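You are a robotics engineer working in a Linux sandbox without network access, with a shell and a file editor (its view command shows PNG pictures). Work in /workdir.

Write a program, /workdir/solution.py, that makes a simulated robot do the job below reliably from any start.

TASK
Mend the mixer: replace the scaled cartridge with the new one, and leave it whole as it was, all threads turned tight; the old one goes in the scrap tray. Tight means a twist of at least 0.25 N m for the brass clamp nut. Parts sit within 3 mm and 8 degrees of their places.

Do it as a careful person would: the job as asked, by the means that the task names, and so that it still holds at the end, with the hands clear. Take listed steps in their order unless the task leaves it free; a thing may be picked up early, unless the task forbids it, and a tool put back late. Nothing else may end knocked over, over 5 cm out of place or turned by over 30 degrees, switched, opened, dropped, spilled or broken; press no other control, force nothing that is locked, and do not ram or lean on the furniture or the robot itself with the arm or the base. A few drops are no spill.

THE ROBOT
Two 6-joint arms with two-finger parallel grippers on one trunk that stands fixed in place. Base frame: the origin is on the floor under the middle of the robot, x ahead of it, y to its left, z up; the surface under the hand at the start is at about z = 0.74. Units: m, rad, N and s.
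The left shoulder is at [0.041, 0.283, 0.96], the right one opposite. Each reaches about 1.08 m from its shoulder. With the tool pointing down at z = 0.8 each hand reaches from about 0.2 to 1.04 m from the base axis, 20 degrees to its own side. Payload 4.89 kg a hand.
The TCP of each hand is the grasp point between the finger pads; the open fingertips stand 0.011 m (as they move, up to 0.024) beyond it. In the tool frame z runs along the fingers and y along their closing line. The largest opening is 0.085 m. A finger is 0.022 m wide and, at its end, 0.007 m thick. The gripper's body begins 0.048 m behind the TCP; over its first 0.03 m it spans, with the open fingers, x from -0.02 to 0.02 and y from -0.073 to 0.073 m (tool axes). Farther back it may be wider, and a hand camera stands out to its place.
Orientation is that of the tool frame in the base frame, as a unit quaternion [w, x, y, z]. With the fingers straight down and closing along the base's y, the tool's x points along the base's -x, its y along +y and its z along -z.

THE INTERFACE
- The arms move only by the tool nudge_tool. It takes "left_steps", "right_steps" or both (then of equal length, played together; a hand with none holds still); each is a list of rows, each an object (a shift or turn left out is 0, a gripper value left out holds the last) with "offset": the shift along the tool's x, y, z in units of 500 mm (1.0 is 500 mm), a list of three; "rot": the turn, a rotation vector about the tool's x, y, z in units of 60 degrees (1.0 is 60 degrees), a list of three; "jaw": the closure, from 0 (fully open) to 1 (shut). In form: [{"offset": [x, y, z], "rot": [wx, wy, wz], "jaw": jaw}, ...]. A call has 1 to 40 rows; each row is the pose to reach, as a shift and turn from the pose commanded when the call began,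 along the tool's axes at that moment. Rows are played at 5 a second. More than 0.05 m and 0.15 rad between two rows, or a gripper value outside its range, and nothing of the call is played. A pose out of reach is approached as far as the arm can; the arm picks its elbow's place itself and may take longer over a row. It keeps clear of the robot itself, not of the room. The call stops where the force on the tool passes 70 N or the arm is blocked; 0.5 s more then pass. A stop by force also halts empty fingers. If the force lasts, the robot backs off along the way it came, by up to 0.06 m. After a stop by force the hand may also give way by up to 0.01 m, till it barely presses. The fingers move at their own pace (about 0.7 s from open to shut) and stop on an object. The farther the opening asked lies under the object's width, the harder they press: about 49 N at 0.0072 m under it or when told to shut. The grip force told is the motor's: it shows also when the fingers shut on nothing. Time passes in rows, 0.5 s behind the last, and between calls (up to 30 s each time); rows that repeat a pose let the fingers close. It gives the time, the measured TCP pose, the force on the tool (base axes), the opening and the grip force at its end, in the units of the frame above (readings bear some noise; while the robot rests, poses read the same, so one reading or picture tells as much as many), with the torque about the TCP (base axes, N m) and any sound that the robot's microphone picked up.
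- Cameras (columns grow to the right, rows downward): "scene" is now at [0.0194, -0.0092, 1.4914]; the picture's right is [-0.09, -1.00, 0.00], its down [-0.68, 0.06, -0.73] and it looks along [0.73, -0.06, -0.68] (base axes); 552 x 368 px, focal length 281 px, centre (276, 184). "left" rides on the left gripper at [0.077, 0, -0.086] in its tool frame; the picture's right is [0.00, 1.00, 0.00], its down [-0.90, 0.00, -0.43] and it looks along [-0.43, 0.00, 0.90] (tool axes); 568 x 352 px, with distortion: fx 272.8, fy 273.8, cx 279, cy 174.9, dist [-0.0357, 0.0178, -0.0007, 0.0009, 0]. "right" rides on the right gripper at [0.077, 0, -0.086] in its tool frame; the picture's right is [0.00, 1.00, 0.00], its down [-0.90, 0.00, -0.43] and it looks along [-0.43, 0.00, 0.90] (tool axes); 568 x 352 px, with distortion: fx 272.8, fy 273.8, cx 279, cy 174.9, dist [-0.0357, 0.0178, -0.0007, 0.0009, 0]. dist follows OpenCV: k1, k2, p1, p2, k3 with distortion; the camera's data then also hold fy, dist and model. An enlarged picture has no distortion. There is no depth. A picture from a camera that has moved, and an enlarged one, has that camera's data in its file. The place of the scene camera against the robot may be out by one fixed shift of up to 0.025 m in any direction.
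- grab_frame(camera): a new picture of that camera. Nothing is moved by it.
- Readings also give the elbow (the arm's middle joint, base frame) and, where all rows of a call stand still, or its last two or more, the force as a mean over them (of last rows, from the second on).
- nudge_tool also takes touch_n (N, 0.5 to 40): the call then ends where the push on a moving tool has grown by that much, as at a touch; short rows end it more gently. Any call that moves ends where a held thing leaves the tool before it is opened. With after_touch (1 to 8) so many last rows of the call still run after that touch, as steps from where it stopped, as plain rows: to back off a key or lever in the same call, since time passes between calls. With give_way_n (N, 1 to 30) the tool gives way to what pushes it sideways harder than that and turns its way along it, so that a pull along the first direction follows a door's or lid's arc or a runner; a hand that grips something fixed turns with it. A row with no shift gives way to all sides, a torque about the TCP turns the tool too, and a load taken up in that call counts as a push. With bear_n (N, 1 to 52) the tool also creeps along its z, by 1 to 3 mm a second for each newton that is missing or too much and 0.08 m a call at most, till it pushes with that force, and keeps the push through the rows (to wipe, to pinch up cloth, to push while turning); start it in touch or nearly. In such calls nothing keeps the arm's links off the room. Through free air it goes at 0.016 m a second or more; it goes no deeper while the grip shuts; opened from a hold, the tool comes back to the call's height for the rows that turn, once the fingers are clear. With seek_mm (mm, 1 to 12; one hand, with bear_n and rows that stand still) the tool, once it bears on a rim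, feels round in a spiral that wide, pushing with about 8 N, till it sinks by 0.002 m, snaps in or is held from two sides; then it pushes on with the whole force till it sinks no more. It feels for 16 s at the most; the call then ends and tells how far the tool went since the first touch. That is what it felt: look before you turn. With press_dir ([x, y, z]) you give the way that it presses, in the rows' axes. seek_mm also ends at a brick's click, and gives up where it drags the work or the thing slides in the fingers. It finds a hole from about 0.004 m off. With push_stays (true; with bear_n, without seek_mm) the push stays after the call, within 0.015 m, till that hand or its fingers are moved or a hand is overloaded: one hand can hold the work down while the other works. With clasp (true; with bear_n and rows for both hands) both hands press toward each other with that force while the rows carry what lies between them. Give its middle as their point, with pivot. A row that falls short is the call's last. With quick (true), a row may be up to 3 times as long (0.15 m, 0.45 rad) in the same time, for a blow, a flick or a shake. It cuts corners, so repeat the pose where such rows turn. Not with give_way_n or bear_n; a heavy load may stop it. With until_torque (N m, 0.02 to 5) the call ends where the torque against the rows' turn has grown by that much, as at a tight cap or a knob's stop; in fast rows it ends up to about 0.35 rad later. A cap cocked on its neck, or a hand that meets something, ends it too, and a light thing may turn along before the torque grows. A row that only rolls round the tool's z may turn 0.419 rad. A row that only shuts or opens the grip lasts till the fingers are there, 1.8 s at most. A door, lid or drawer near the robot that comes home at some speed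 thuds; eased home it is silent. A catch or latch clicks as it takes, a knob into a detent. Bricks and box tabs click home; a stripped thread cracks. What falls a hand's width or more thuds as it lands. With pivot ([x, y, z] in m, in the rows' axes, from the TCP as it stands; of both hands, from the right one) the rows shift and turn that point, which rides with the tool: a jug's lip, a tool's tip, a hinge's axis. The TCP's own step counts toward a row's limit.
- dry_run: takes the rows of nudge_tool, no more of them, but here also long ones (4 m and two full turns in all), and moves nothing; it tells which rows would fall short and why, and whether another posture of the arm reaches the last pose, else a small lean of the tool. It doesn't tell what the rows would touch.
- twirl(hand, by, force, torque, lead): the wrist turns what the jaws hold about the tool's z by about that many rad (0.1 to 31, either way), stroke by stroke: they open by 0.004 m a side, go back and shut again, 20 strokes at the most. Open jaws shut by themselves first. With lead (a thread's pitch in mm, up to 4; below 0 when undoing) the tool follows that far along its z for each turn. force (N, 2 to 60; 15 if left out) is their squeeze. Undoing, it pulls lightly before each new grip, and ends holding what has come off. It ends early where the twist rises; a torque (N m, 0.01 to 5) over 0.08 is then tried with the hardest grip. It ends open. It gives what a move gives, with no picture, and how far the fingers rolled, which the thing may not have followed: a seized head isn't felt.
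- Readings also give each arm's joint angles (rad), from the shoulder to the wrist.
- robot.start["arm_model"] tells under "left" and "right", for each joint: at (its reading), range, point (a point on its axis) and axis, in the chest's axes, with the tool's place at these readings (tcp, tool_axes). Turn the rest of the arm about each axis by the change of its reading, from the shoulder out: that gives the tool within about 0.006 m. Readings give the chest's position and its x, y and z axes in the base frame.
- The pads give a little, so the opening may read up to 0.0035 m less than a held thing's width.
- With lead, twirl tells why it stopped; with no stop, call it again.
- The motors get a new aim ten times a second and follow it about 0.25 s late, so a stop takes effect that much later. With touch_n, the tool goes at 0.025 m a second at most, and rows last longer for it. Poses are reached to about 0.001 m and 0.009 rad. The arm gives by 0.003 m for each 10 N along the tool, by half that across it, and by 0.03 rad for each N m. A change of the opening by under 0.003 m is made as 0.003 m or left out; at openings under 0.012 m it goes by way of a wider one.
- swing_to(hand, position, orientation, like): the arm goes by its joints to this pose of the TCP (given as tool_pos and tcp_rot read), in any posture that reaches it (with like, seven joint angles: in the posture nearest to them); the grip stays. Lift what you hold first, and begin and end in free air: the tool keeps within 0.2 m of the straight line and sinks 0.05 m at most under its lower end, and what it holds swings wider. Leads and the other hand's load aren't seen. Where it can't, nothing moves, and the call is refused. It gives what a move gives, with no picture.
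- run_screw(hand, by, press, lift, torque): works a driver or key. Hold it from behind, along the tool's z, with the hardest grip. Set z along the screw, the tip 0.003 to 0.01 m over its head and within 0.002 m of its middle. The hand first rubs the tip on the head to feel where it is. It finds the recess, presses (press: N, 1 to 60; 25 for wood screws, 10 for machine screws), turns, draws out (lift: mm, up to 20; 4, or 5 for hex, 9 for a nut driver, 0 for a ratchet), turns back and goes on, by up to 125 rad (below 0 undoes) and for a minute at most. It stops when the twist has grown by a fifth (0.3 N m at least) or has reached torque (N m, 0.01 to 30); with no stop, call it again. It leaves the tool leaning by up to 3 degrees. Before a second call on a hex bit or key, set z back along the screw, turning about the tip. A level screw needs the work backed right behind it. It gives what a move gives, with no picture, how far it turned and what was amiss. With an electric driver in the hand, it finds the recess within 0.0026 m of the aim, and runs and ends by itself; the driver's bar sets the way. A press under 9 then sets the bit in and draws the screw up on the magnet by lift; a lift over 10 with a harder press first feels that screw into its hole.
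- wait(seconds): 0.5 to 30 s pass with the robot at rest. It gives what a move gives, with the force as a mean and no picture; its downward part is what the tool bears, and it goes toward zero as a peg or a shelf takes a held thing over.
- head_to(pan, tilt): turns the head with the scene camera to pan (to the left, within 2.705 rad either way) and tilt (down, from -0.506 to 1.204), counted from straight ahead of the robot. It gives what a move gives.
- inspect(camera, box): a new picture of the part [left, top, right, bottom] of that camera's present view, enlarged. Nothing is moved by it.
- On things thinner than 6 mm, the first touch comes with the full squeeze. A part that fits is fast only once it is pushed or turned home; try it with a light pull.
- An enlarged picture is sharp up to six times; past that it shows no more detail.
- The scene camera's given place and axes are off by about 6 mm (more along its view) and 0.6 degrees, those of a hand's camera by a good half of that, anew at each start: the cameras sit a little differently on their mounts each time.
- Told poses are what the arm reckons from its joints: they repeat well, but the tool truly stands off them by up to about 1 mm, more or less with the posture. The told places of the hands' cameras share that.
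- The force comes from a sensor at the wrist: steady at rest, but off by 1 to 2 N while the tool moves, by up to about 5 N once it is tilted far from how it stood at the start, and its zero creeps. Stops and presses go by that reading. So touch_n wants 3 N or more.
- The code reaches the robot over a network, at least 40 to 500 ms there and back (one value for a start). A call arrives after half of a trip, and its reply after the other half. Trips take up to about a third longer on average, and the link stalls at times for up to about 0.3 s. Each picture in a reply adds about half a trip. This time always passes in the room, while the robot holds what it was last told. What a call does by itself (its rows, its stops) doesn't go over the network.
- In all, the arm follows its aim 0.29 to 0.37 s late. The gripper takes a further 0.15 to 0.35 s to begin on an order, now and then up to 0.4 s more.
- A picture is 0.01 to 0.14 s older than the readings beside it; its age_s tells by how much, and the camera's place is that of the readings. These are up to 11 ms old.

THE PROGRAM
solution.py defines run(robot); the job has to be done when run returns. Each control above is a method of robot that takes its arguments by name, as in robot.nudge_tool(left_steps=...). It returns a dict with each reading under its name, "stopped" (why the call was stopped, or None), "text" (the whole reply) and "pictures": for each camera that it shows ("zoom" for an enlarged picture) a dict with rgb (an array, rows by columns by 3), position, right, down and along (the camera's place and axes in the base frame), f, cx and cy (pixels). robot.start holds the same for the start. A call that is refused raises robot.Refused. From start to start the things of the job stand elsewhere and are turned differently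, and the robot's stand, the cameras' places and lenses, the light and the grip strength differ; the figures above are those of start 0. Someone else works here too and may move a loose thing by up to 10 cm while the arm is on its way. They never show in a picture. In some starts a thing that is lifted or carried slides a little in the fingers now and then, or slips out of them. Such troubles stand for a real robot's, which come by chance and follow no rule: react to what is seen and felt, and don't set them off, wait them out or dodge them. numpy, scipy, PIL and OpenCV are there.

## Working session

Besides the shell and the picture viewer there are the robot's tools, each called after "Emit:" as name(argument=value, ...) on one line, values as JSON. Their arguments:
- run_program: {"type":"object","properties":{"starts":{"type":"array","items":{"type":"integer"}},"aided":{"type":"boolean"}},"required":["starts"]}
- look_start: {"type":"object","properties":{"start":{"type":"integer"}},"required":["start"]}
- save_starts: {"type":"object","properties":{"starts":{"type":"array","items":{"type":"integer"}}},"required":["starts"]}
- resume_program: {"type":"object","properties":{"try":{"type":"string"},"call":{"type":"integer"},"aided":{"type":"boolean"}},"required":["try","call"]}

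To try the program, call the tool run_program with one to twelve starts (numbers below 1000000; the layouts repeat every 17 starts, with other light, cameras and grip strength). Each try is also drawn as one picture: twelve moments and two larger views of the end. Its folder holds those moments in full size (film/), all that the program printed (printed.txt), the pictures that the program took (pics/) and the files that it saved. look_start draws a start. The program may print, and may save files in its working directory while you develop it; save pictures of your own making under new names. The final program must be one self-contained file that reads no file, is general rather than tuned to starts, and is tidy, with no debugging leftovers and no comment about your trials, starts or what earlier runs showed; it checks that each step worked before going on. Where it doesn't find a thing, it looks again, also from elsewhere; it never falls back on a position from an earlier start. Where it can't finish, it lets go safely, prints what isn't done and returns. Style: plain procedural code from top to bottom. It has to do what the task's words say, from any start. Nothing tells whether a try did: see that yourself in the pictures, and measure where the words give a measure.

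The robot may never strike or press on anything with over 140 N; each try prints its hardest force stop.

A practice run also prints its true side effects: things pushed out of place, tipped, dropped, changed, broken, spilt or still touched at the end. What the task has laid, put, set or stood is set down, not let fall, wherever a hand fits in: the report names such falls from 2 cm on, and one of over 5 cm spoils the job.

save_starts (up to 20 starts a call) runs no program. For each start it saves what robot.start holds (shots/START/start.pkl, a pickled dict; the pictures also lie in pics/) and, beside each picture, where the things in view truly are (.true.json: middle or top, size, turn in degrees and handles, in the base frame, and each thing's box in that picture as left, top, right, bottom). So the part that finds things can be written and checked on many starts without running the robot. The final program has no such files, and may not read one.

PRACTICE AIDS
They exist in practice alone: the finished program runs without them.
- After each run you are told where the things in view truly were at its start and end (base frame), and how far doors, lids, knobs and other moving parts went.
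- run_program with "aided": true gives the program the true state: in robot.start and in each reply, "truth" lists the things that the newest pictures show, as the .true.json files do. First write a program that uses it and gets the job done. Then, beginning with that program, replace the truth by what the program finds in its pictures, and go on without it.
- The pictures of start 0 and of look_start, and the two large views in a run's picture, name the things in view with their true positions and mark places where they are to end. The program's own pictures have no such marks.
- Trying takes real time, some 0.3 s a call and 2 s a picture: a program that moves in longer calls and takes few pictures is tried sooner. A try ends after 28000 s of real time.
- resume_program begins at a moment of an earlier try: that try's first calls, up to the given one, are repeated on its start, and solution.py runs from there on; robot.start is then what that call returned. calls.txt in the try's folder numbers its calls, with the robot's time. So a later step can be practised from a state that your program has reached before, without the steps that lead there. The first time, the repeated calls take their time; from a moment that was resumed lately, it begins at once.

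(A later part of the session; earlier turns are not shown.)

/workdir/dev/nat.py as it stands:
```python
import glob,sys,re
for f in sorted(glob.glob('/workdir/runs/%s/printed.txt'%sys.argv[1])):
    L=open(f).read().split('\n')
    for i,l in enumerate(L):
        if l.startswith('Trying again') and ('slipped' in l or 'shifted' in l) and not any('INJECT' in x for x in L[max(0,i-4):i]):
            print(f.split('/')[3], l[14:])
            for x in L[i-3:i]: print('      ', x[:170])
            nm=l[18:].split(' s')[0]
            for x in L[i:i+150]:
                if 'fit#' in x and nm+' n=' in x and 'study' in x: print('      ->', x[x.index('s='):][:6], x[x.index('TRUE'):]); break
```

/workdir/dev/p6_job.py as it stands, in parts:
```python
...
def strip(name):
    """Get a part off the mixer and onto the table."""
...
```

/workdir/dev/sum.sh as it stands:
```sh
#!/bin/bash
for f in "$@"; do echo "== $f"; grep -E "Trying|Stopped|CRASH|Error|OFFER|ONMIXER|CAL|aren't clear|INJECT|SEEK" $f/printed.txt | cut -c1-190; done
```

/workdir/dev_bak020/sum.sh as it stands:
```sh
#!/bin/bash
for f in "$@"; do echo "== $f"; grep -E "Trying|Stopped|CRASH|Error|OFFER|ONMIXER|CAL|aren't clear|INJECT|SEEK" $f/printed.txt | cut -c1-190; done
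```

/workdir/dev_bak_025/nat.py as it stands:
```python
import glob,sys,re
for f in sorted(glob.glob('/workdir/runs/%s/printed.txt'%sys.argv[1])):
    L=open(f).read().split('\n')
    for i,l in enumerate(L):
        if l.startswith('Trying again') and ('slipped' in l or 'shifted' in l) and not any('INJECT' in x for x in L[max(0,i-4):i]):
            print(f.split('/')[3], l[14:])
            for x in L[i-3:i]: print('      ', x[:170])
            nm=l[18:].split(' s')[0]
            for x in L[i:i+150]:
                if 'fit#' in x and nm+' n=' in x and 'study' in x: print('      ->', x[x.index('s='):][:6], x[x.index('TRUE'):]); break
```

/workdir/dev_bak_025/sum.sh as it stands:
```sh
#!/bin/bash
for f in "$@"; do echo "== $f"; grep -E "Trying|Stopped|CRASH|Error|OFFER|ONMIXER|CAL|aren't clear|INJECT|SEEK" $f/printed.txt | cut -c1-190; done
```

```bash
cd /workdir && dev/sum.sh runs/026_start77 runs/026_start78 runs/026_start81 | cut -c1-170; n=$(grep -n INJECT runs/026_start78/printed.txt | head -1 | cut -d: -f1); sed -n "$((n-3)),$((n+75))p" runs/026_start78/printed.txt | cut -c1-230
```

```text
== runs/026_start77
     CAL [ 0.0038  0.0024  0.0036  0.001   0.001  -0.0018] [0.75   0.0102 0.7402] -0.03817205506633086 {'leaflet': array([0.9398, 0.0115, 0.8608])} [0.6226 0.191  0.744 ]
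Trying again: the lever slipped out of the fingers
     INJECT old cartridge far=False pitch=-0.12
Trying again: the old cartridge slipped out of the fingers
     ONMIXER old cartridge None true -98.0 ['pop', 'pop']
Stopped, as the old cartridge isn't to be found. Not done: put the old cartridge in the scrap tray; fit the new cartridge; tighten the clamp nut; fit the dome cover; fit 
== runs/026_start78
     CAL [ 0.0002  0.0005  0.0035  0.0109 -0.0025  0.0056] [ 0.7999 -0.0401  0.739 ] -0.03423473142606762 {'leaflet': array([ 1.0419, -0.141 ,  0.8608])} [0.6991 0.1525 0
     INJECT old cartridge far=True pitch=0.00
Trying again: the old cartridge slipped out of the fingers
Trying again: the right hand found no way to its place
Trying again: stopped in row 7 (right hand): the force on the tool passed its limit at 77 N (the readings are from after the stop); the commanded pose is now the measured
Trying again: stopped in row 7 (right hand): the force on the tool passed its limit at 81 N (the readings are from after the stop); the commanded pose is now the measured
Trying again: stopped in row 5 (right hand): the force on the tool passed its limit at 85 N (the readings are from after the stop); the commanded pose is now the measured
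Trying again: stopped in row 5 (right hand): the force on the tool passed its limit at 82 N (the readings are from after the stop); the commanded pose is now the measured
Trying again: stopped in row 5 (right hand): the force on the tool passed its limit at 87 N (the readings are from after the stop); the commanded pose is now the measured
Trying again: stopped in row 5 (right hand): the force on the tool passed its limit at 82 N (the readings are from after the stop); the commanded pose is now the measured
Trying again: stopped in row 5 (right hand): the force on the tool passed its limit at 89 N (the readings are from after the stop); the commanded pose is now the measured
Trying again: stopped in row 5 (right hand): the force on the tool passed its limit at 85 N (the readings are from after the stop); the commanded pose is now the measured
Stopped, as it went wrong too often. Not done: put the old cartridge in the scrap tray; fit the new cartridge; tighten the clamp nut; fit the dome cover; fit the lever
Trying again: stopped in row 4 (right hand): the force on the tool passed its limit at 111 N (the readings are from after the stop); the commanded pose is now the measure
Trying again: stopped in row 5 (right hand): the force on the tool passed its limit at 81 N (the readings are from after the stop); the commanded pose is now the measured
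Trying again: stopped in row 5 (right hand): the force on the tool passed its limit at 82 N (the readings are from after the stop); the commanded pose is now the measured
Trying again: stopped in row 5 (right hand): the force on the tool passed its limit at 82 N (the readings are from after the stop); the commanded pose is now the measured
Trying again: stopped in row 5 (right hand): the force on the tool passed its limit at 85 N (the readings are from after the stop); the commanded pose is now the measured
Trying again: stopped in row 5 (right hand): the force on the tool passed its limit at 84 N (the readings are from after the stop); the commanded pose is now the measured
Trying again: stopped in row 5 (right hand): the force on the tool passed its limit at 85 N (the readings are from after the stop); the commanded pose is now the measured
Trying again: stopped in row 5 (right hand): the force on the tool passed its limit at 80 N (the readings are from after the stop); the commanded pose is now the measured
Trying again: stopped in row 5 (right hand): the force on the tool passed its limit at 79 N (the readings are from after the stop); the commanded pose is now the measured
Trying again: stopped in row 5 (right hand): the force on the tool passed its limit at 85 N (the readings are from after the stop); the commanded pose is now the measured
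The hands aren't clear, as it went wrong too often
== runs/026_start81
     CAL [ 0.0008  0.002   0.0028  0.0047 -0.0032  0.0012] [ 0.8495 -0.0893  0.7397] 0.08434433647597506 {'leaflet': array([ 1.1686, -0.0949,  0.8608])} [0.8712 0.1509 0.
     INJECT old cartridge far=False pitch=0.14
Trying again: the old cartridge slipped out of the fingers
     ONMIXER old cartridge None true -172.0 ['pop', 'pop']
Stopped, as the old cartridge isn't to be found. Not done: put the old cartridge in the scrap tray; fit the new cartridge; tighten the clamp nut; fit the dome cover; fit 
#136 [232] nudge<pull_off<take_off l [ 0.8    -0.0397  0.8713] y-23.2 t17.0 F[-2.8, 1.4, -7.1] Tz-0.03 w0.0344  
#137 [234] nudge<pull_off<take_off l [ 0.7999 -0.0403  0.8773] y-23.1 t17.2 F[-1.3, 0.7, -0.6] Tz-0.03 w0.0344  
#138 [236] move<take_off<get_hold l [ 0.7996 -0.0405  0.9017] y-23.1 t17.2 F[-1.2, 0.6, -0.4] Tz0.0 w0.0344  
     INJECT old cartridge far=True pitch=0.00
#139 [240] move<travel<locate_tray l [0.7122 0.078  0.9257] y-16.8 t17.5 F[-0.8, 0.2, -0.1] Tz0.01 w0.0852  heard: thud
#140 [242] note_slip<play<move l [0.7122 0.078  0.9257] y-16.8 t17.5 F[-0.8, 0.3, 0.0] Tz0.02 w0.0  
Trying again: the old cartridge slipped out of the fingers
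#141 [243] move<back_off l [0.7122 0.0782 0.9257] y-16.8 t17.4 F[-1.1, 0.3, 0.0] Tz0.01 w0.0  
#142 [246] move<travel<rest l [0.4988 0.4192 1.0412] y0.3 t-0.0 F[-0.3, 0.2, -0.1] Tz-0.02 w0.0852  
#143 [248] move<travel<rest l [0.5002 0.42   1.0399] y-0.3 t-0.1 F[-0.7, 0.6, 0.6] Tz-0.01 w0.0852  
#144 [251] move<travel<try_travel r [ 0.8201 -0.2703  0.8966] y-73.1 t-5.9 F[0.4, -0.2, 0.1] Tz0.0 w0.0852  
#145 [252] move<travel<try_travel r [ 0.8188 -0.2691  0.8986] y-72.6 t-5.7 F[0.2, -0.6, -0.5] Tz-0.02 w0.0852  
#147 [254] move<travel<try_travel r [ 0.8951 -0.2449  0.8987] y-72.7 t-5.9 F[0.4, -0.3, -0.7] Tz-0.01 w0.0852  
#148 [255] move<travel<try_travel r [ 0.8948 -0.2452  0.9002] y-72.6 t-5.7 F[0.1, -0.2, -0.4] Tz-0.01 w0.0852  
#150 [258] move<travel<try_travel r [ 0.7432 -0.2936  0.8977] y-72.7 t-5.3 F[0.6, 0.2, 0.0] Tz0.0 w0.0852  
#151 [260] move<travel<try_travel r [ 0.7425 -0.2923  0.8978] y-72.6 t-5.6 F[0.3, -0.1, -0.3] Tz-0.01 w0.0852  
     fit#23 study<search<locate<scrap_old_cartridge new cartridge n=3 1s s=0.81 p=[ 0.8164 -0.2618  0.739 ] c=[ 0.8164 -0.262   0.76  ] yaw=73.4 lean=0.5 TRUE [0.817, -0.264, 0.773] z0=0.74 yaw=75 tilt=0
#153 [265] move<travel<try_travel r [ 0.7051 -0.2201  0.8986] y6.1 t-5.7 F[-0.6, -0.4, -0.3] Tz-0.01 w0.0852  
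#154 [266] move<travel<try_travel r [ 0.7052 -0.2193  0.8986] y6.0 t-5.8 F[-0.4, -0.4, 0.1] Tz-0.01 w0.0852  
#156 [268] move<travel<try_travel r [ 0.6974 -0.1386  0.8986] y5.9 t-5.9 F[0.2, -0.7, -0.5] Tz-0.02 w0.0852  
#157 [269] move<travel<try_travel r [ 0.6976 -0.1401  0.8985] y6.0 t-5.8 F[-0.4, -0.7, 0.2] Tz-0.01 w0.0852  
#159 [271] move<travel<try_travel r [ 0.7128 -0.2995  0.8991] y5.9 t-5.7 F[0.2, -0.5, 0.2] Tz-0.02 w0.0852  
#160 [272] move<travel<try_travel r [ 0.7138 -0.2987  0.8983] y5.9 t-5.7 F[0.6, 0.1, -0.2] Tz0.0 w0.0852  
     fit#26 study<search<locate<scrap_old_cartridge lever n=3 3s s=0.55 p=[ 0.6969 -0.2216  0.7359] c=[ 0.6665 -0.2247  0.7572] yaw=6.6 lean=5.8 TRUE [0.668, -0.224, 0.759] z0=0.74 yaw=6 tilt=0
#162 [276] move<travel<try_travel r [ 0.7348 -0.34    0.8984] y-4.4 t-5.9 F[-0.8, 0.3, -0.2] Tz0.0 w0.0852  
#163 [277] move<travel<try_travel r [ 0.7344 -0.3398  0.8984] y-4.8 t-5.4 F[-0.8, 0.3, -0.1] Tz0.0 w0.0852  
#165 [279] move<travel<try_travel r [ 0.7411 -0.2595  0.8985] y-4.7 t-5.5 F[-0.3, 0.0, -0.2] Tz-0.01 w0.0852  
#166 [280] move<travel<try_travel r [ 0.7412 -0.26    0.8985] y-4.7 t-5.5 F[-0.7, -0.1, -0.5] Tz-0.01 w0.0852  
#168 [282] move<travel<try_travel r [ 0.7274 -0.4203  0.8979] y-4.8 t-5.4 F[-0.3, 0.1, -0.1] Tz0.0 w0.0852  
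     fit#29 study<search<locate<scrap_old_cartridge dome cover n=3 1s s=0.59 p=[ 0.7284 -0.3402  0.7384] c=[ 0.7289 -0.3402  0.7594] yaw=0.0 lean=1.2 TRUE [0.73, -0.34, 0.761] z0=0.74 yaw=-5 tilt=0
#170 [287] move<travel<try_travel r [ 0.5854 -0.1275  0.8982] y16.0 t-5.7 F[0.3, -0.6, -0.1] Tz-0.01 w0.0852  
#171 [288] move<travel<try_travel r [ 0.5857 -0.1286  0.898 ] y16.0 t-5.8 F[-0.1, -0.2, -0.1] Tz-0.01 w0.0852  
#173 [290] move<travel<try_travel r [ 0.5624 -0.0516  0.8982] y16.0 t-5.9 F[0.0, -0.6, -0.8] Tz-0.01 w0.0852  
#174 [291] move<travel<try_travel r [ 0.564  -0.052   0.8985] y16.0 t-5.7 F[0.7, -0.4, -0.2] Tz-0.02 w0.0852  
#176 [293] move<travel<try_travel r [ 0.6088 -0.2054  0.8976] y16.0 t-5.3 F[-0.5, -0.4, -0.1] Tz0.0 w0.0852  
#177 [294] move<travel<try_travel r [ 0.6078 -0.2049  0.8976] y16.0 t-5.8 F[0.2, -0.6, -0.4] Tz-0.01 w0.0852  
     fit#32 study<search<locate<scrap_old_cartridge clamp nut n=3 1s s=0.84 p=[ 0.5785 -0.1311  0.7387] c=[ 0.5788 -0.131   0.7547] yaw=0.0 lean=1.2 TRUE [0.58, -0.13, 0.756] z0=0.74 yaw=3 tilt=0
#179 [298] move<travel<try_travel r [0.6932 0.0694 0.995 ] y28.0 t-6.0 F[0.0, -0.2, -0.2] Tz-0.01 w0.0852  
#180 [299] move<travel<try_travel r [0.6953 0.0692 0.9946] y28.0 t-5.9 F[-0.6, 0.4, -0.5] Tz0.0 w0.0852  
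#182 [302] move<travel<try_travel r [ 0.7135 -0.1792  0.8995] y9.6 t-5.5 F[0.5, -0.5, -0.2] Tz0.0 w0.0852  
#183 [303] move<travel<try_travel r [ 0.7132 -0.1783  0.8983] y9.1 t-5.5 F[-0.3, -0.7, -0.2] Tz-0.01 w0.0852  
#185 [305] move<travel<try_travel r [ 0.7007 -0.0994  0.8974] y9.1 t-5.7 F[0.0, -0.4, 0.2] Tz-0.01 w0.0852  
#186 [306] move<travel<try_travel r [ 0.7009 -0.0994  0.8985] y9.1 t-5.6 F[-0.4, -0.4, -0.1] Tz-0.01 w0.0852  
#188 [308] move<travel<try_travel r [ 0.7247 -0.2574  0.8979] y8.6 t-5.5 F[-0.5, 0.0, -0.3] Tz0.0 w0.0852  
#189 [309] move<travel<try_travel r [ 0.7259 -0.2575  0.8982] y9.2 t-5.7 F[0.1, -0.3, -0.3] Tz-0.01 w0.0852  
     fit#36 study<search<locate<scrap_old_cartridge old cartridge n=3 1s s=0.27 p=[ 0.6977 -0.211   0.7419] c=[ 0.697  -0.2098  0.7628] yaw=44.6 lean=3.8 TRUE [0.682, -0.058, 0.756] z0=0.73 yaw=16 tilt=90
#191 [313] move<travel<try_travel r [0.7892 0.0823 0.9655] y25.9 t5.8 F[0.5, -0.1, -1.1] Tz-0.01 w0.0852  
#192 [314] move<travel<try_travel r [0.7892 0.082  0.9658] y25.8 t5.9 F[0.8, -0.3, -1.0] Tz-0.01 w0.0852  
#194 [316] move<travel<try_travel r [0.713  0.1376 0.8972] y31.2 t5.8 F[0.8, 0.1, 0.1] Tz0.01 w0.0852  
#195 [317] move<travel<try_travel r [0.7128 0.1377 0.8961] y31.8 t5.7 F[0.6, -0.2, -0.4] Tz0.0 w0.0852  
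#197 [319] move<travel<try_travel r [0.7548 0.0697 0.8958] y31.9 t5.8 F[0.4, -0.4, -1.1] Tz-0.02 w0.0852  
#199 [321] move<travel<try_travel r [0.6915 0.1719 0.8966] y31.8 t5.7 F[0.3, -0.3, -0.8] Tz-0.02 w0.0852  
     fit#40 study<search<locate<scrap_old_cartridge old cartridge n=3 1s s=0.30 p=[0.7325 0.1066 0.7613] c=[0.7342 0.1275 0.7601] yaw=81.5 lean=93.3 TRUE [0.682, -0.058, 0.756] z0=0.73 yaw=16 tilt=90
#201 [325] move<travel<try_travel r [0.5337 0.0994 0.9746] y36.6 t-5.8 F[-0.2, -0.1, -0.3] Tz-0.01 w0.0852  
#203 [327] move<travel<try_travel r [ 0.6672 -0.0552  0.8983] y20.1 t-5.8 F[-0.4, 0.0, -0.1] Tz0.0 w0.0852  
#204 [328] move<travel<try_travel r [ 0.6659 -0.054   0.8982] y20.1 t-5.7 F[-0.1, 0.2, -0.6] Tz0.0 w0.0852  
#206 [330] move<travel<try_travel r [0.6383 0.0204 0.8983] y19.9 t-5.6 F[-0.7, -0.7, -0.2] Tz-0.02 w0.0852  
#207 [331] move<travel<try_travel r [0.6383 0.022  0.8985] y20.5 t-5.8 F[-0.2, 0.0, -0.4] Tz0.0 w0.0852  
#209 [333] move<travel<try_travel r [ 0.6932 -0.1299  0.8979] y20.1 t-5.8 F[-0.3, 0.1, 0.3] Tz0.0 w0.0852  
#210 [334] move<travel<try_travel r [ 0.6931 -0.1294  0.8978] y20.1 t-5.8 F[-1.1, 0.2, 0.1] Tz0.0 w0.0852  
     fit#44 study<search<locate<scrap_old_cartridge old cartridge n=3 1s s=0.33 p=[ 0.705  -0.0427  0.755 ] c=[ 0.6872 -0.0524  0.7605] yaw=-137.9 lean=74.8 TRUE [0.682, -0.058, 0.756] z0=0.73 yaw=16 tilt=90
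#212 [338] move<travel<try_travel r [ 0.5917 -0.0868  0.8988] y19.4 t-5.8 F[-0.7, -0.2, -0.1] Tz0.0 w0.0852  
#213 [339] move<travel<try_travel r [ 0.5918 -0.0877  0.8987] y19.9 t-5.2 F[-0.8, -0.8, -0.7] Tz-0.02 w0.0852  
#215 [341] move<travel<try_travel r [ 0.5641 -0.0119  0.8988] y20.0 t-5.5 F[-0.1, -0.6, -0.8] Tz-0.01 w0.0852  
#216 [342] move<travel<try_travel r [ 0.5651 -0.0132  0.8991] y19.9 t-5.2 F[-0.3, 0.0, -0.3] Tz0.0 w0.0852  
#218 [344] move<travel<try_travel r [ 0.6177 -0.1629  0.8988] y19.5 t-5.4 F[-0.4, -0.2, -0.5] Tz-0.01 w0.0852  
#219 [345] move<travel<try_travel r [ 0.6195 -0.1626  0.8975] y20.2 t-5.0 F[-0.3, -0.6, 0.3] Tz-0.01 w0.0852  
     fit#47 study<search<locate<scrap_old_cartridge old cartridge n=3 1s s=0.24 p=[ 0.5719 -0.1189  0.7489] c=[ 0.5747 -0.1248  0.7688] yaw=-24.3 lean=18.0 TRUE [0.682, -0.058, 0.756] z0=0.73 yaw=16 tilt=90
#221 [349] move<travel<try_travel r [ 0.8291 -0.1923  0.9741] y6.9 t-6.0 F[-0.1, 0.1, 0.1] Tz-0.01 w0.0852  
#222 [350] move<travel<try_travel r [ 0.8303 -0.1916  0.9738] y7.0 t-5.4 F[-0.5, -0.4, -0.3] Tz-0.01 w0.0852  
#224 [352] move<travel<try_travel r [ 0.7168 -0.0598  0.8978] y18.3 t-6.0 F[0.0, -0.8, -0.7] Tz-0.01 w0.0852  
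#225 [353] move<travel<try_travel r [ 0.7168 -0.0596  0.8993] y18.7 t-5.5 F[-0.1, -0.3, -0.1] Tz-0.02 w0.0852  
#227 [355] move<travel<try_travel r [0.6906 0.0161 0.8988] y18.7 t-5.6 F[-0.5, -0.3, -0.2] Tz-0.01 w0.0852  
#228 [356] move<travel<try_travel r [0.6918 0.0172 0.8988] y18.8 t-5.3 F[0.1, -0.3, -0.6] Tz-0.01 w0.0852  
#230 [358] move<travel<try_travel r [ 0.7423 -0.1366  0.8996] y18.3 t-5.5 F[0.2, 0.4, 0.2] Tz0.0 w0.0852  
#231 [360] move<travel<try_travel r [ 0.7422 -0.1352  0.8995] y18.8 t-6.1 F[-0.1, -0.1, -0.1] Tz-0.01 w0.0852  
     fit#51 study<search<locate<scrap_old_cartridge old cartridge n=3 1s s=0.53 p=[ 0.7119 -0.0483  0.7569] c=[ 0.6917 -0.0541  0.7569] yaw=-163.9 lean=90.1 TRUE [0.682, -0.058, 0.756] z0=0.73 yaw=16 tilt=90
#233 [364] move<travel<try_travel r [ 0.5301 -0.1927  0.973 ] y11.1 t-5.6 F[-0.4, 0.1, -0.3] Tz-0.02 w0.0852  
#234 [366] move<travel<try_travel r [ 0.5291 -0.1924  0.9738] y10.6 t-5.7 F[-0.2, -0.2, -0.4] Tz-0.01 w0.0852  
```

View /workdir/runs/026_start78/film.png

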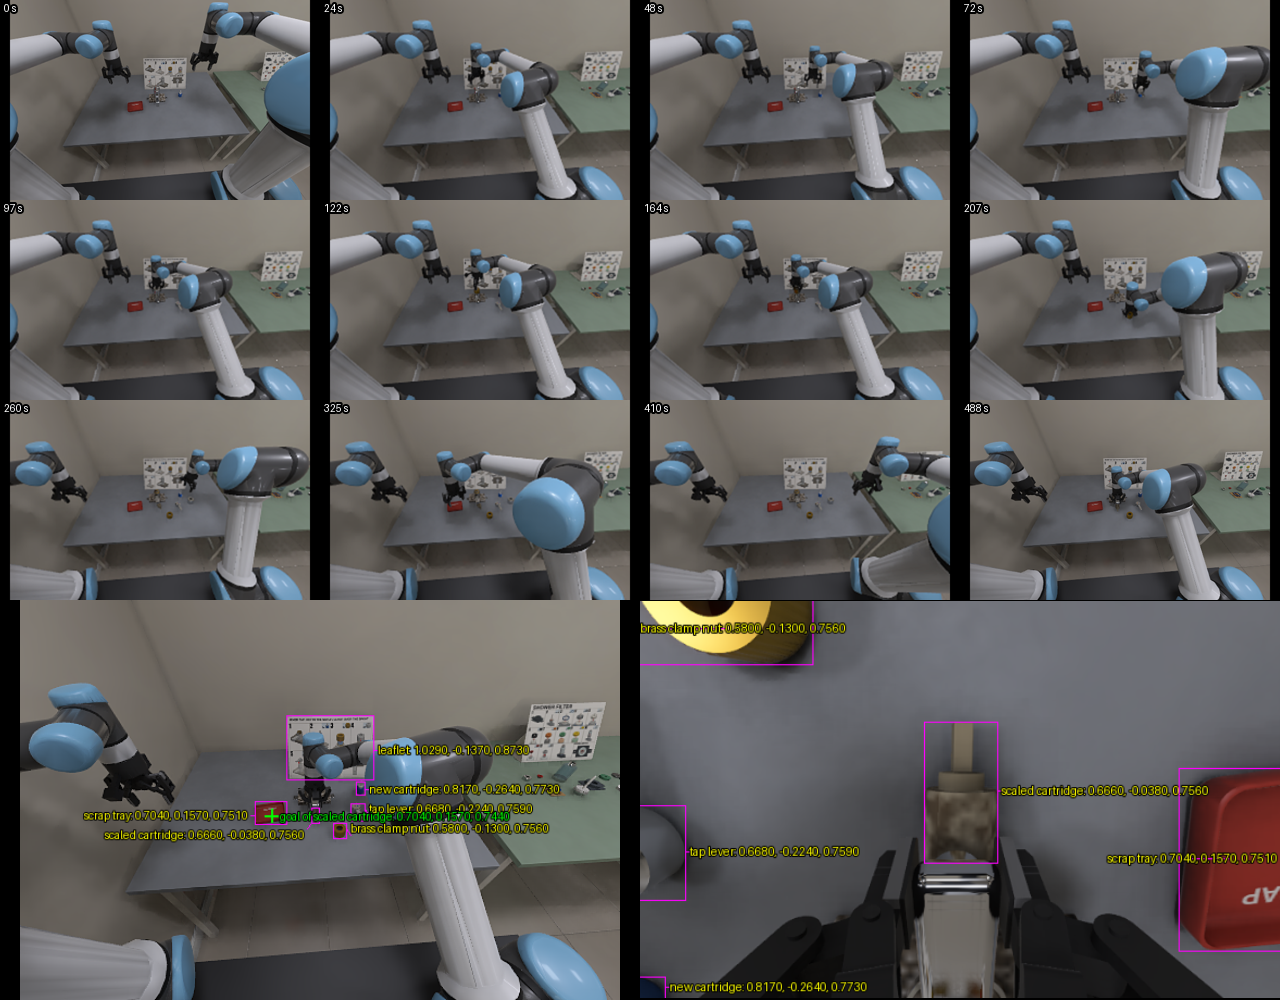

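```bash
cd /workdir && n=$(grep -n "found no way" runs/026_start78/printed.txt | head -1 | cut -d: -f1); sed -n "$((n-22)),$((n+8))p" runs/026_start78/printed.txt | cut -c1-230; for s in 77 81; do echo "== $s"; n=$(grep -n INJECT runs/026_start$s/printed.txt | head -1 | cut -d: -f1); tail -n +$n runs/026_start$s/printed.txt | grep -E "fit#.*old cart" | cut -c1-210 | sed 's/study<search<locate<scrap_old_cartridge//' | head -14; done
```

```text
#261 [410] move<travel<rest r [ 0.5003 -0.4206  1.0393] y0.3 t0.1 F[0.6, 0.3, -1.0] Tz-0.02 w0.0852  
#262 [412] move<travel<rest r [ 0.5012 -0.4201  1.0404] y-0.1 t-0.1 F[-0.1, -0.1, -0.9] Tz-0.02 w0.0852  
#263 [413] move<travel<try_travel l [0.5302 0.4057 0.9745] y14.8 t-5.6 F[-1.0, 1.1, 0.9] Tz0.02 w0.0852  
#264 [414] move<travel<try_travel l [0.5302 0.4061 0.9742] y14.7 t-5.7 F[-0.5, 0.2, 0.6] Tz0.01 w0.0852  
#266 [416] move<travel<rest l [0.4987 0.4199 1.0393] y-0.1 t0.2 F[-0.7, 0.6, -0.2] Tz-0.01 w0.0852  
#267 [417] move<travel<rest l [0.5011 0.4208 1.0402] y-0.0 t0.1 F[-0.6, 0.1, -0.1] Tz-0.02 w0.0852  
#268 [420] move<travel<try_travel r [ 0.8305 -0.4838  0.9731] y-14.7 t-6.0 F[-0.3, -0.7, -0.2] Tz-0.01 w0.0852  
#269 [421] move<travel<try_travel r [ 0.8303 -0.4848  0.9742] y-14.6 t-5.4 F[0.5, -0.2, -0.1] Tz-0.01 w0.0852  
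#271 [424] move<travel<try_travel r [ 0.5311 -0.4794  0.9754] y-24.0 t-5.7 F[-0.1, 0.1, -0.8] Tz-0.01 w0.0852  
#272 [425] move<travel<try_travel r [ 0.5326 -0.4817  0.9746] y-23.5 t-5.7 F[0.2, -0.2, -0.6] Tz-0.02 w0.0852  
#274 [428] move<travel<try_travel r [ 0.6191 -0.2422  0.8975] y4.0 t-6.1 F[0.6, -0.1, -0.6] Tz-0.01 w0.0852  
#275 [429] move<travel<try_travel r [ 0.6179 -0.2431  0.8986] y4.5 t-5.4 F[-0.4, -0.2, 0.0] Tz-0.02 w0.0852  
#277 [431] move<travel<try_travel r [ 0.612  -0.1631  0.8993] y4.5 t-5.5 F[-0.2, -0.7, -0.5] Tz-0.01 w0.0852  
#278 [432] move<travel<try_travel r [ 0.6121 -0.1634  0.8983] y4.5 t-5.5 F[0.0, -0.4, -0.7] Tz-0.01 w0.0852  
#280 [434] move<travel<try_travel r [ 0.6239 -0.3228  0.8995] y4.5 t-5.5 F[0.5, 0.0, -0.5] Tz-0.02 w0.0852  
#281 [435] move<travel<try_travel r [ 0.6239 -0.3231  0.8981] y4.5 t-5.5 F[0.3, -0.3, -0.2] Tz-0.02 w0.0852  
     fit#65 study<search<locate<scrap_old_cartridge old cartridge n=3 1s s=0.22 p=[ 0.6184 -0.2381  0.7597] c=[ 0.639  -0.2368  0.7639] yaw=8.9 lean=78.5 TRUE [0.682, -0.058, 0.756] z0=0.73 yaw=16 tilt=90
#283 [440] move<travel<approach r [ 0.6958 -0.0534  0.8517] y0.0 t0.3 F[0.2, -0.6, -0.7] Tz-0.02 w0.07  
#284 [442] move<travel<approach r [ 0.6951 -0.0524  0.8307] y0.0 t0.1 F[0.1, -0.8, -0.7] Tz-0.01 w0.07  
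     fit#66 confirm<approach<get_hold<fetch old cartridge n=1 0s s=0.45 p=[ 0.7127 -0.0482  0.7566] c=[ 0.6925 -0.0539  0.7565] yaw=-164.4 lean=90.3 TRUE [0.682, -0.058, 0.756] z0=0.73 yaw=16 tilt=90
#286 [446] move<reach_round<approach r [ 0.696  -0.053   0.7714] y-0.0 t0.1 F[-0.2, 0.8, 1.4] Tz-0.02 w0.07  
#287 [448] close_on<get_hold<fetch r [ 0.6957 -0.0415  0.7746] y-0.7 t0.0 F[4.3, 33.4, 5.4] Tz-0.47 w0.036  
Trying again: the right hand found no way to its place
#288 [455] move<back_off r [ 0.6924 -0.0409  0.7876] y-0.0 t-1.3 F[3.4, 3.4, -3.4] Tz-0.04 w0.0344  the force on the tool passed its limit at 77 N (the readings are from stops so far: 1, the hardest at 77 N
Trying again: stopped in row 7 (right hand): the force on the tool passed its limit at 77 N (the readings are from after the stop); the commanded pose is now the measured one
#289 [457] move<back_off r [ 0.6881 -0.0398  0.8015] y0.0 t-2.3 F[4.5, 1.0, -3.0] Tz-0.03 w0.0316  the force on the tool passed its limit at 81 N (the readings are from stops so far: 2, the hardest at 81 N
Trying again: stopped in row 7 (right hand): the force on the tool passed its limit at 81 N (the readings are from after the stop); the commanded pose is now the measured one
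#290 [459] move<back_off r [ 0.6883 -0.0399  0.8018] y-0.0 t-3.8 F[5.4, -1.2, -5.7] Tz0.21 w0.0316  the force on the tool passed its limit at 85 N (the readings are from stops so far: 3, the hardest at 85 N
Trying again: stopped in row 5 (right hand): the force on the tool passed its limit at 85 N (the readings are from after the stop); the commanded pose is now the measured one
#291 [461] move<back_off r [ 0.6886 -0.0399  0.802 ] y-0.0 t-5.3 F[4.2, 0.5, -4.9] Tz-0.14 w0.0316  the force on the tool passed its limit at 82 N (the readings are from stops so far: 4, the hardest at 85 N
Trying again: stopped in row 5 (right hand): the force on the tool passed its limit at 82 N (the readings are from after the stop); the commanded pose is now the measured one
== 77
     fit#108 look_on_mixer<look_on_mixer<search<locate old cartridge n=1 0s s=0.23 p=[0.7485 0.0102 0.8306] c=[0.7485 0.0102 0.8516] yaw=1.5 lean=0.1 TRUE [0.765, 0.002, 0.853] z0=0.816 yaw=-8 tilt=65
     fit#112  old cartridge n=3 1s s=0.21 p=[ 0.6978 -0.2505  0.7573] c=[ 0.7066 -0.2679  0.7652] yaw=-46.9 lean=68.1 TRUE [0.765, 0.002, 0.853] z0=0.816 yaw=-8 tilt=65
     fit#115  old cartridge n=3 2s s=0.39 p=[0.7499 0.0042 0.8167] c=[0.7483 0.01   0.8368] yaw=-3.1 lean=16.7 TRUE [0.765, 0.002, 0.853] z0=0.816 yaw=-8 tilt=65
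     fit#118  old cartridge n=3 2s s=0.34 p=[ 0.7544 -0.0509  0.775 ] c=[ 0.7541 -0.0299  0.7755] yaw=92.1 lean=88.6 TRUE [0.765, 0.002, 0.853] z0=0.816 yaw=-8 tilt=65
     fit#121  old cartridge n=3 2s s=0.31 p=[0.7038 0.0765 0.7487] c=[0.7242 0.0716 0.75  ] yaw=-10.8 lean=86.5 TRUE [0.765, 0.002, 0.853] z0=0.816 yaw=-8 tilt=65
     fit#125  old cartridge n=3 1s s=0.31 p=[0.6545 0.179  0.7394] c=[0.6549 0.1787 0.7604] yaw=56.7 lean=1.3 TRUE [0.765, 0.002, 0.853] z0=0.816 yaw=-8 tilt=65
     fit#136  old cartridge n=3 2s s=0.42 p=[0.7628 0.0131 0.8173] c=[0.7718 0.0057 0.8347] yaw=-7.2 lean=33.9 TRUE [0.765, 0.002, 0.853] z0=0.816 yaw=-8 tilt=65
     fit#139  old cartridge n=3 2s s=0.41 p=[ 0.7251 -0.0629  0.7755] c=[ 0.7308 -0.0454  0.7856] yaw=99.5 lean=61.3 TRUE [0.765, 0.002, 0.853] z0=0.816 yaw=-8 tilt=65
     fit#142  old cartridge n=3 2s s=0.32 p=[0.7207 0.0588 0.7535] c=[0.741  0.0639 0.7548] yaw=17.7 lean=86.2 TRUE [0.765, 0.002, 0.853] z0=0.816 yaw=-8 tilt=65
     fit#148  old cartridge n=3 1s s=0.37 p=[0.6204 0.1335 0.7559] c=[0.6326 0.1506 0.7554] yaw=53.1 lean=91.3 TRUE [0.765, 0.002, 0.853] z0=0.816 yaw=-8 tilt=65
     fit#157  old cartridge n=3 2s s=0.40 p=[0.7437 0.0092 0.8198] c=[0.7448 0.0126 0.8405] yaw=3.6 lean=9.6 TRUE [0.765, 0.002, 0.853] z0=0.816 yaw=-8 tilt=65
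     fit#160  old cartridge n=3 2s s=0.32 p=[ 0.742  -0.0481  0.7547] c=[ 0.721  -0.0484  0.7533] yaw=177.8 lean=93.8 TRUE [0.765, 0.002, 0.853] z0=0.816 yaw=-8 tilt=65
     fit#163  old cartridge n=3 2s s=0.35 p=[0.7152 0.0765 0.774 ] c=[0.729  0.062  0.7803] yaw=-31.6 lean=72.7 TRUE [0.765, 0.002, 0.853] z0=0.816 yaw=-8 tilt=65
     fit#167  old cartridge n=3 1s s=0.19 p=[ 0.7424 -0.1031  0.7561] c=[ 0.7481 -0.0836  0.7614] yaw=87.7 lean=75.3 TRUE [0.765, 0.002, 0.853] z0=0.816 yaw=-8 tilt=65
== 81
     fit#33 look_on_mixer<look_on_mixer<search<locate old cartridge n=1 0s s=0.21 p=[ 0.8481 -0.0887  0.8182] c=[ 0.8481 -0.0888  0.8392] yaw=0.0 lean=0.1 TRUE [0.837, -0.085, 0.846] z0=0.82 yaw=-82 tilt=100
     fit#37  old cartridge n=3 2s s=0.37 p=[ 0.8614 -0.0954  0.831 ] c=[ 0.8514 -0.095   0.8495] yaw=8.1 lean=28.5 TRUE [0.837, -0.085, 0.846] z0=0.82 yaw=-82 tilt=100
     fit#40  old cartridge n=3 2s s=0.38 p=[ 0.8786 -0.1523  0.7632] c=[ 0.8722 -0.1444  0.7816] yaw=165.4 lean=28.8 TRUE [0.837, -0.085, 0.846] z0=0.82 yaw=-82 tilt=100
     fit#43  old cartridge n=3 2s s=0.34 p=[ 0.8656 -0.0467  0.7612] c=[ 0.8446 -0.0466  0.7609] yaw=179.0 lean=90.8 TRUE [0.837, -0.085, 0.846] z0=0.82 yaw=-82 tilt=100
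     fit#47  old cartridge n=3 2s s=0.22 p=[ 0.9191 -0.1547  0.7567] c=[ 0.8997 -0.1496  0.7629] yaw=177.3 lean=72.8 TRUE [0.837, -0.085, 0.846] z0=0.82 yaw=-82 tilt=100
     fit#50  old cartridge n=3 1s s=0.35 p=[0.8619 0.0843 0.7583] c=[0.8721 0.1022 0.7624] yaw=74.4 lean=78.7 TRUE [0.837, -0.085, 0.846] z0=0.82 yaw=-82 tilt=100
     fit#61  old cartridge n=3 2s s=0.42 p=[ 0.8503 -0.088   0.8246] c=[ 0.8479 -0.0921  0.845 ] yaw=6.2 lean=13.2 TRUE [0.837, -0.085, 0.846] z0=0.82 yaw=-82 tilt=100
     fit#64  old cartridge n=3 2s s=0.43 p=[ 0.8253 -0.1623  0.7546] c=[ 0.8264 -0.1422  0.7608] yaw=99.8 lean=72.8 TRUE [0.837, -0.085, 0.846] z0=0.82 yaw=-82 tilt=100
     fit#67  old cartridge n=3 2s s=0.37 p=[ 0.8411 -0.0324  0.7568] c=[ 0.8621 -0.0324  0.7576] yaw=2.3 lean=87.9 TRUE [0.837, -0.085, 0.846] z0=0.82 yaw=-82 tilt=100
     fit#71  old cartridge n=3 1s s=0.25 p=[ 0.8201 -0.0139  0.7526] c=[0.8202 0.0069 0.7552] yaw=96.5 lean=82.7 TRUE [0.837, -0.085, 0.846] z0=0.82 yaw=-82 tilt=100
     fit#81  old cartridge n=3 1s s=0.28 p=[0.8901 0.1207 0.7583] c=[0.8777 0.1041 0.7615] yaw=-121.3 lean=81.3 TRUE [0.837, -0.085, 0.846] z0=0.82 yaw=-82 tilt=100
     fit#84  old cartridge n=3 2s s=0.39 p=[ 0.8532 -0.0903  0.8205] c=[ 0.8512 -0.0917  0.8413] yaw=6.3 lean=6.8 TRUE [0.837, -0.085, 0.846] z0=0.82 yaw=-82 tilt=100
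     fit#87  old cartridge n=3 2s s=0.36 p=[ 0.8872 -0.1444  0.7599] c=[ 0.8663 -0.1456  0.7585] yaw=-179.7 lean=93.8 TRUE [0.837, -0.085, 0.846] z0=0.82 yaw=-82 tilt=100
     fit#90  old cartridge n=3 2s s=0.43 p=[ 0.8013 -0.0281  0.7453] c=[ 0.822  -0.0277  0.7489] yaw=7.3 lean=80.3 TRUE [0.837, -0.085, 0.846] z0=0.82 yaw=-82 tilt=100
```

```bash
cd /workdir && python - <<'E'
import glob,re,numpy as np
F=[];S={}
for f in sorted(glob.glob('runs/02[0-6]_*/printed.txt')):
    for l in open(f):
        m=re.match(r'#\d+ \[\d+\] (close_on\S*) .*F\[(.*?)\]',l)
        if m: F.append((np.linalg.norm(eval(m[2])[:2]),eval(m[2])[2],m[1],f[5:17]))
        m=re.match(r'#\d+ .* w[\d.]+ (.*)',l)
        if m and m[1].strip():
            k=re.sub(r'[\d.]+','N',m[1].strip())[:60]; S[k]=S.get(k,0)+1
F.sort(reverse=True); print(len(F)); [print(round(a,1),b,c,d) for a,b,c,d in F[:8]]
print(sorted(F,key=lambda x:-abs(x[1]))[:4])
for k,v in sorted(S.items(),key=lambda x:-x[1])[:16]: print(v,k)
E
cat dev/t_st4.py; python dev/nat.py '02[0145]*' 2>&1 | grep -E "^0|left the tool" | cut -c1-120 | head -60
```

```text
1470
33.7 5.4 close_on<get_hold<fetch 026_start78/
21.0 6.5 close_on<get_hold<strip 023_start44/
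8.7 0.9 close_on<get_hold<strip 023_start41/
8.6 3.3 close_on<unscrew<take_off 025_start74/
8.2 2.5 close_on<screw_on_nut 024_start58/
6.5 0.3 close_on<screw_on_nut 025_start74/
6.3 1.9 close_on<unscrew<take_off 025_start72/
5.8 1.5 close_on<screw_on_nut 022_start36/
[(np.float64(2.973213749463701), 14.5, 'close_on<get_hold<fetch', '023_start43/'), (np.float64(5.2497618993626745), 12.7, 'close_on<get_hold<fetch', '022_start26/'), (np.float64(2.0615528128088303), 9.7, 'close_on<get_hold<fetch', '021_start26/'), (np.float64(3.687817782917155), 8.8, 'close_on<get_hold<fetch', '021_start28/')]
2141 hardest press of base, trunk or arm so far: N N | stops so f
776 the force on the tool changed by as much as was asked
165 heard: pop
118 heard: snap
76 heard: thud
71 right hand out of reach, approached as far as the arm can: r
61 the torque grew by the amount asked
55 left hand out of reach, approached as far as the arm can: ro
28 the held thing left the tool
26 it sank and bears again, or is held from two sides the right
19 the force on the tool passed its limit at N N (the readings 
17 the held thing left the tool heard: thud
15 the left forearm leant on something, up to N N | hardest pre
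13 the arm was blocked the left forearm leant on something, up 
10 the arm was blocked (forearm on something outside) the left 
8 stops so far: N, the hardest at N N
import sys,glob,re,numpy as np
rows=[]
for f in sorted(sum([glob.glob(f'/workdir/runs/{p}/printed.txt') for p in sys.argv[1:]],[])):
    for l in open(f):
        m=re.search(r'fit#(\d+) (look_on_mixer\S*) (.*?) n=(\d) \S+ s=(\S+) p=\[(.*?)\] c=\[(.*?)\] yaw=(\S+) lean=(\S+) TRUE \[(.*?)\] z0=\S+ yaw=(\S+) tilt=(\S+)',l)
        if m:
            c=np.array(m[7].split(),float); T=np.array(m[10].split(','),float)
            ok=np.linalg.norm((c-T)[:2])<0.005 and float(m[12])<8
            rows.append((m[3],float(m[5]),ok,'search' in m[2],f.split('/')[3],m[1]))
for n in sorted({r[0] for r in rows}):
    t=sorted(r[1] for r in rows if r[0]==n and r[2]); f=sorted(r[1] for r in rows if r[0]==n and not r[2])
    print(n.ljust(14),'TRUE',len(t),t[:9],'FALSE',len(f),f[-7:])
print([r for r in rows if r[2] and r[1]<0.36])
020_start17 the lever slipped out of the fingers
       #264 [448] move<travel<offer r [ 0.6578 -0.3831  0.8422] y-36.1 t0.1 F[0.5, 0.4, 0.0] Tz0.0 w0.0056  the held thi
020_start22 the lever slipped out of the fingers
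       #41 [58] move<travel<set_down r [ 0.6293 -0.2196  0.8697] y6.5 t-0.0 F[-0.1, 0.6, 0.7] Tz0.01 w0.0191  the held t
020_start22 the old cartridge slipped out of the fingers
       #141 [243] move<take_off<scrap_old_cartridge l [ 0.7001 -0.0398  0.9002] y-26.4 t17.2 F[0.0, 0.5, 0.4] Tz-0.04 w0
020_start22 the clamp nut slipped out of the fingers
       #221 [386] move<travel<offer r [ 0.7179 -0.3399  0.864 ] y0.2 t-0.1 F[-0.1, 0.1, 0.0] Tz-0.03 w0.037  the held th
020_start22 the lever slipped out of the fingers
       #490 [879] move<travel<set_down r [ 0.6882 -0.3069  0.8593] y22.4 t-28.9 F[0.4, -0.6, -1.0] Tz-0.06 w0.0205  the 
020_start26 the lever slipped out of the fingers
       #44 [50] move<travel<set_down r [ 0.7688 -0.2597  0.9108] y2.1 t-0.1 F[-0.1, 0.1, 0.6] Tz0.0 w0.0328  the held th
021_start15 the old cartridge slipped out of the fingers
       #208 [356] move<travel<locate_tray l [0.5201 0.0981 0.9252] y-21.2 t13.0 F[-0.1, 0.8, 0.2] Tz0.0 w0.0139  the hel
021_start28 the clamp nut slipped out of the fingers
       #136 [248] move<take_off<get_hold r [ 0.7499 -0.0909  0.9277] y136.1 t-0.0 F[0.0, 0.1, -0.1] Tz-0.01 w0.0375  the
021_start28 the old cartridge slipped out of the fingers
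       #174 [329] move<travel<locate_tray l [0.694  0.1294 0.9328] y-12.6 t17.2 F[-0.6, -0.6, 1.1] Tz0.03 w0.0  the held
021_start28 the lever slipped out of the fingers
       #518 [1053] move<travel<set_down r [ 0.6796 -0.2526  0.8011] y91.7 t-48.9 F[0.7, 2.6, 3.1] Tz-0.03 w0.0187  the h
021_start28 the lever slipped out of the fingers
       #540 [1094] move<travel<offer r [ 0.6676 -0.2434  0.8808] y21.4 t0.0 F[0.1, 0.4, -0.5] Tz0.0 w0.0125  the held th
024_start51 the new cartridge slipped out of the fingers
       #173 [258] move<travel<offer r [ 0.7305 -0.1398  0.8952] y-45.9 t-0.4 F[-0.9, -0.7, -0.2] Tz0.0 w0.0  the held th
024_start52 the dome cover slipped out of the fingers
       #236 [404] move<travel<offer r [ 0.697  -0.1355  0.9122] y-2.1 t0.1 F[0.0, -0.3, 0.2] Tz-0.02 w0.0101  the held t
024_start59 the lever slipped out of the fingers
       #270 [464] move<travel<offer r [ 0.8175 -0.3898  0.8586] y-4.4 t0.1 F[-0.1, 0.6, -0.5] Tz-0.01 w0.0  the held thi
025_start63 the dome cover slipped out of the fingers
       #247 [390] move<travel<offer r [ 0.7382 -0.2901  0.8796] y-0.2 t0.3 F[-0.4, -0.3, -0.5] Tz0.0 w0.0423  the held t
025_start64 the lever slipped out of the fingers
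       #62 [73] move<travel<set_down r [ 0.8437 -0.2432  0.9148] y-0.7 t0.1 F[0.2, 0.0, 0.0] Tz-0.02 w0.0232  the held t
```

```bash
cd /workdir && grep -n -A4 "close_on<get_hold<strip.*F\[[-0-9.]*, [-0-9.]*, 6.5\]" runs/023_start44/printed.txt | cut -c1-170; cat dev/ev2.py; python dev/ev2.py 026_start77:113,115,136,157 026_start81:35,37,61,84
```

```text
279:#355 [554] close_on<get_hold<strip r [ 0.778  -0.0694  0.8819] y43.7 t-1.3 F[-13.2, -16.3, 6.5] Tz-0.03 w0.0  heard: pop | hardest press of base, trunk or arm so far:
280-#356 [557] close_on<get_hold<strip r [ 0.7775 -0.0704  0.8819] y43.8 t-1.4 F[0.6, 0.0, -0.3] Tz0.0 w0.0813  heard: snap | hardest press of base, trunk or arm so far: 
281-Trying again: the fingers missed the lever
282-#357 [559] move<back_off r [ 0.7798 -0.0639  0.9286] y43.8 t-0.2 F[0.4, -0.3, -0.5] Tz0.0 w0.0813  hardest press of base, trunk or arm so far: 40 N | stops so far: 3
283-#358 [563] move<travel<try_travel r [ 0.7732 -0.0432  0.9951] y-57.6 t-5.7 F[0.4, -0.3, -0.6] Tz0.0 w0.0852  hardest press of base, trunk or arm so far: 40 N | stops 
import sys, pickle, os, glob
from data import sheet
src = ''.join(open(f'/workdir/dev/{f}').read() for f in ('p0_head.py','p1_geom.py','p2_vis.py','p3_plan.py','p4_motion.py','p5_find.py','p6_job.py'))
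exec(src)
np.set_printoptions(precision=2, suppress=True, linewidth=200)
NAMES = {'tap lever': LEVER, 'dome cover': DOME, 'brass clamp nut': NUT, 'new cartridge': NEW, 'scaled cartridge': OLD}
def true_pose(o):
    name = NAMES[o['name']]; a = np.radians(o['yaw'] - 90)
    c = np.array(o['centre']) - direction(a) * {LEVER: 0.0325, NEW: 0.0015, OLD: 0.0015}.get(name, 0); c[2] = o['foot_top_z'][0]
    return frame(c, a + np.pi)
def cases(run):
    D = pickle.load(open(f'/workdir/runs/{run}/data.pkl', 'rb'))
    for i, d in enumerate(D):
        d['run'], d['i'] = run, i
        d['T'] = {NAMES[o['name']]: (true_pose(o), o) for o in d['truth'] or [] if o['name'] in NAMES and 'centre' in o}
    return D
def view_of(d):
    if 'rgb' not in d['pic']: d['pic']['rgb'] = cv2.imdecode(d['pic']['jpg'], 1)
    return dict(make_view(d['pic'], d['grey'], d['fix'], d['tool'], d['w']), picture=d['pic'])
def draw(d, fits=None, sc=2):
    v = view_of(d); im = np.clip(d['pic']['rgb'] * (130 / d['grey']), 0, 255).astype('u1')
    im = cv2.resize(im, None, fx=sc, fy=sc, interpolation=cv2.INTER_CUBIC)
    for name, s, T in (d['fits'][-1:] if fits is None else fits):
        for u in image_outline(v, name, T)[1]: cv2.circle(im, tuple(np.round((u + .5) * sc - .5).astype(int).tolist()), max(1, sc // 2 + (sc == 2)) , (0, 255, 0), -1)
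    return im
def show(ds, cols=3, sc=1.1):
    sheet([draw(d) for d in ds], [f"{d['run']} {d['i']} {d['tag'][:40]} " + ' '.join('%.2f' % f[1] for f in d['fits']) for d in ds], cols, sc)
if __name__ == '__main__':
    ds = []
    for a in sys.argv[1:]:
        run, ids = a.split(':'); D = cases(run); ds += [D[int(i)] for i in ids.split(',')]
    show(ds, *((2, 1.4) if len(ds) <= 4 else (3, 1.1) if len(ds) <= 9 else (4, 0.85)))
```

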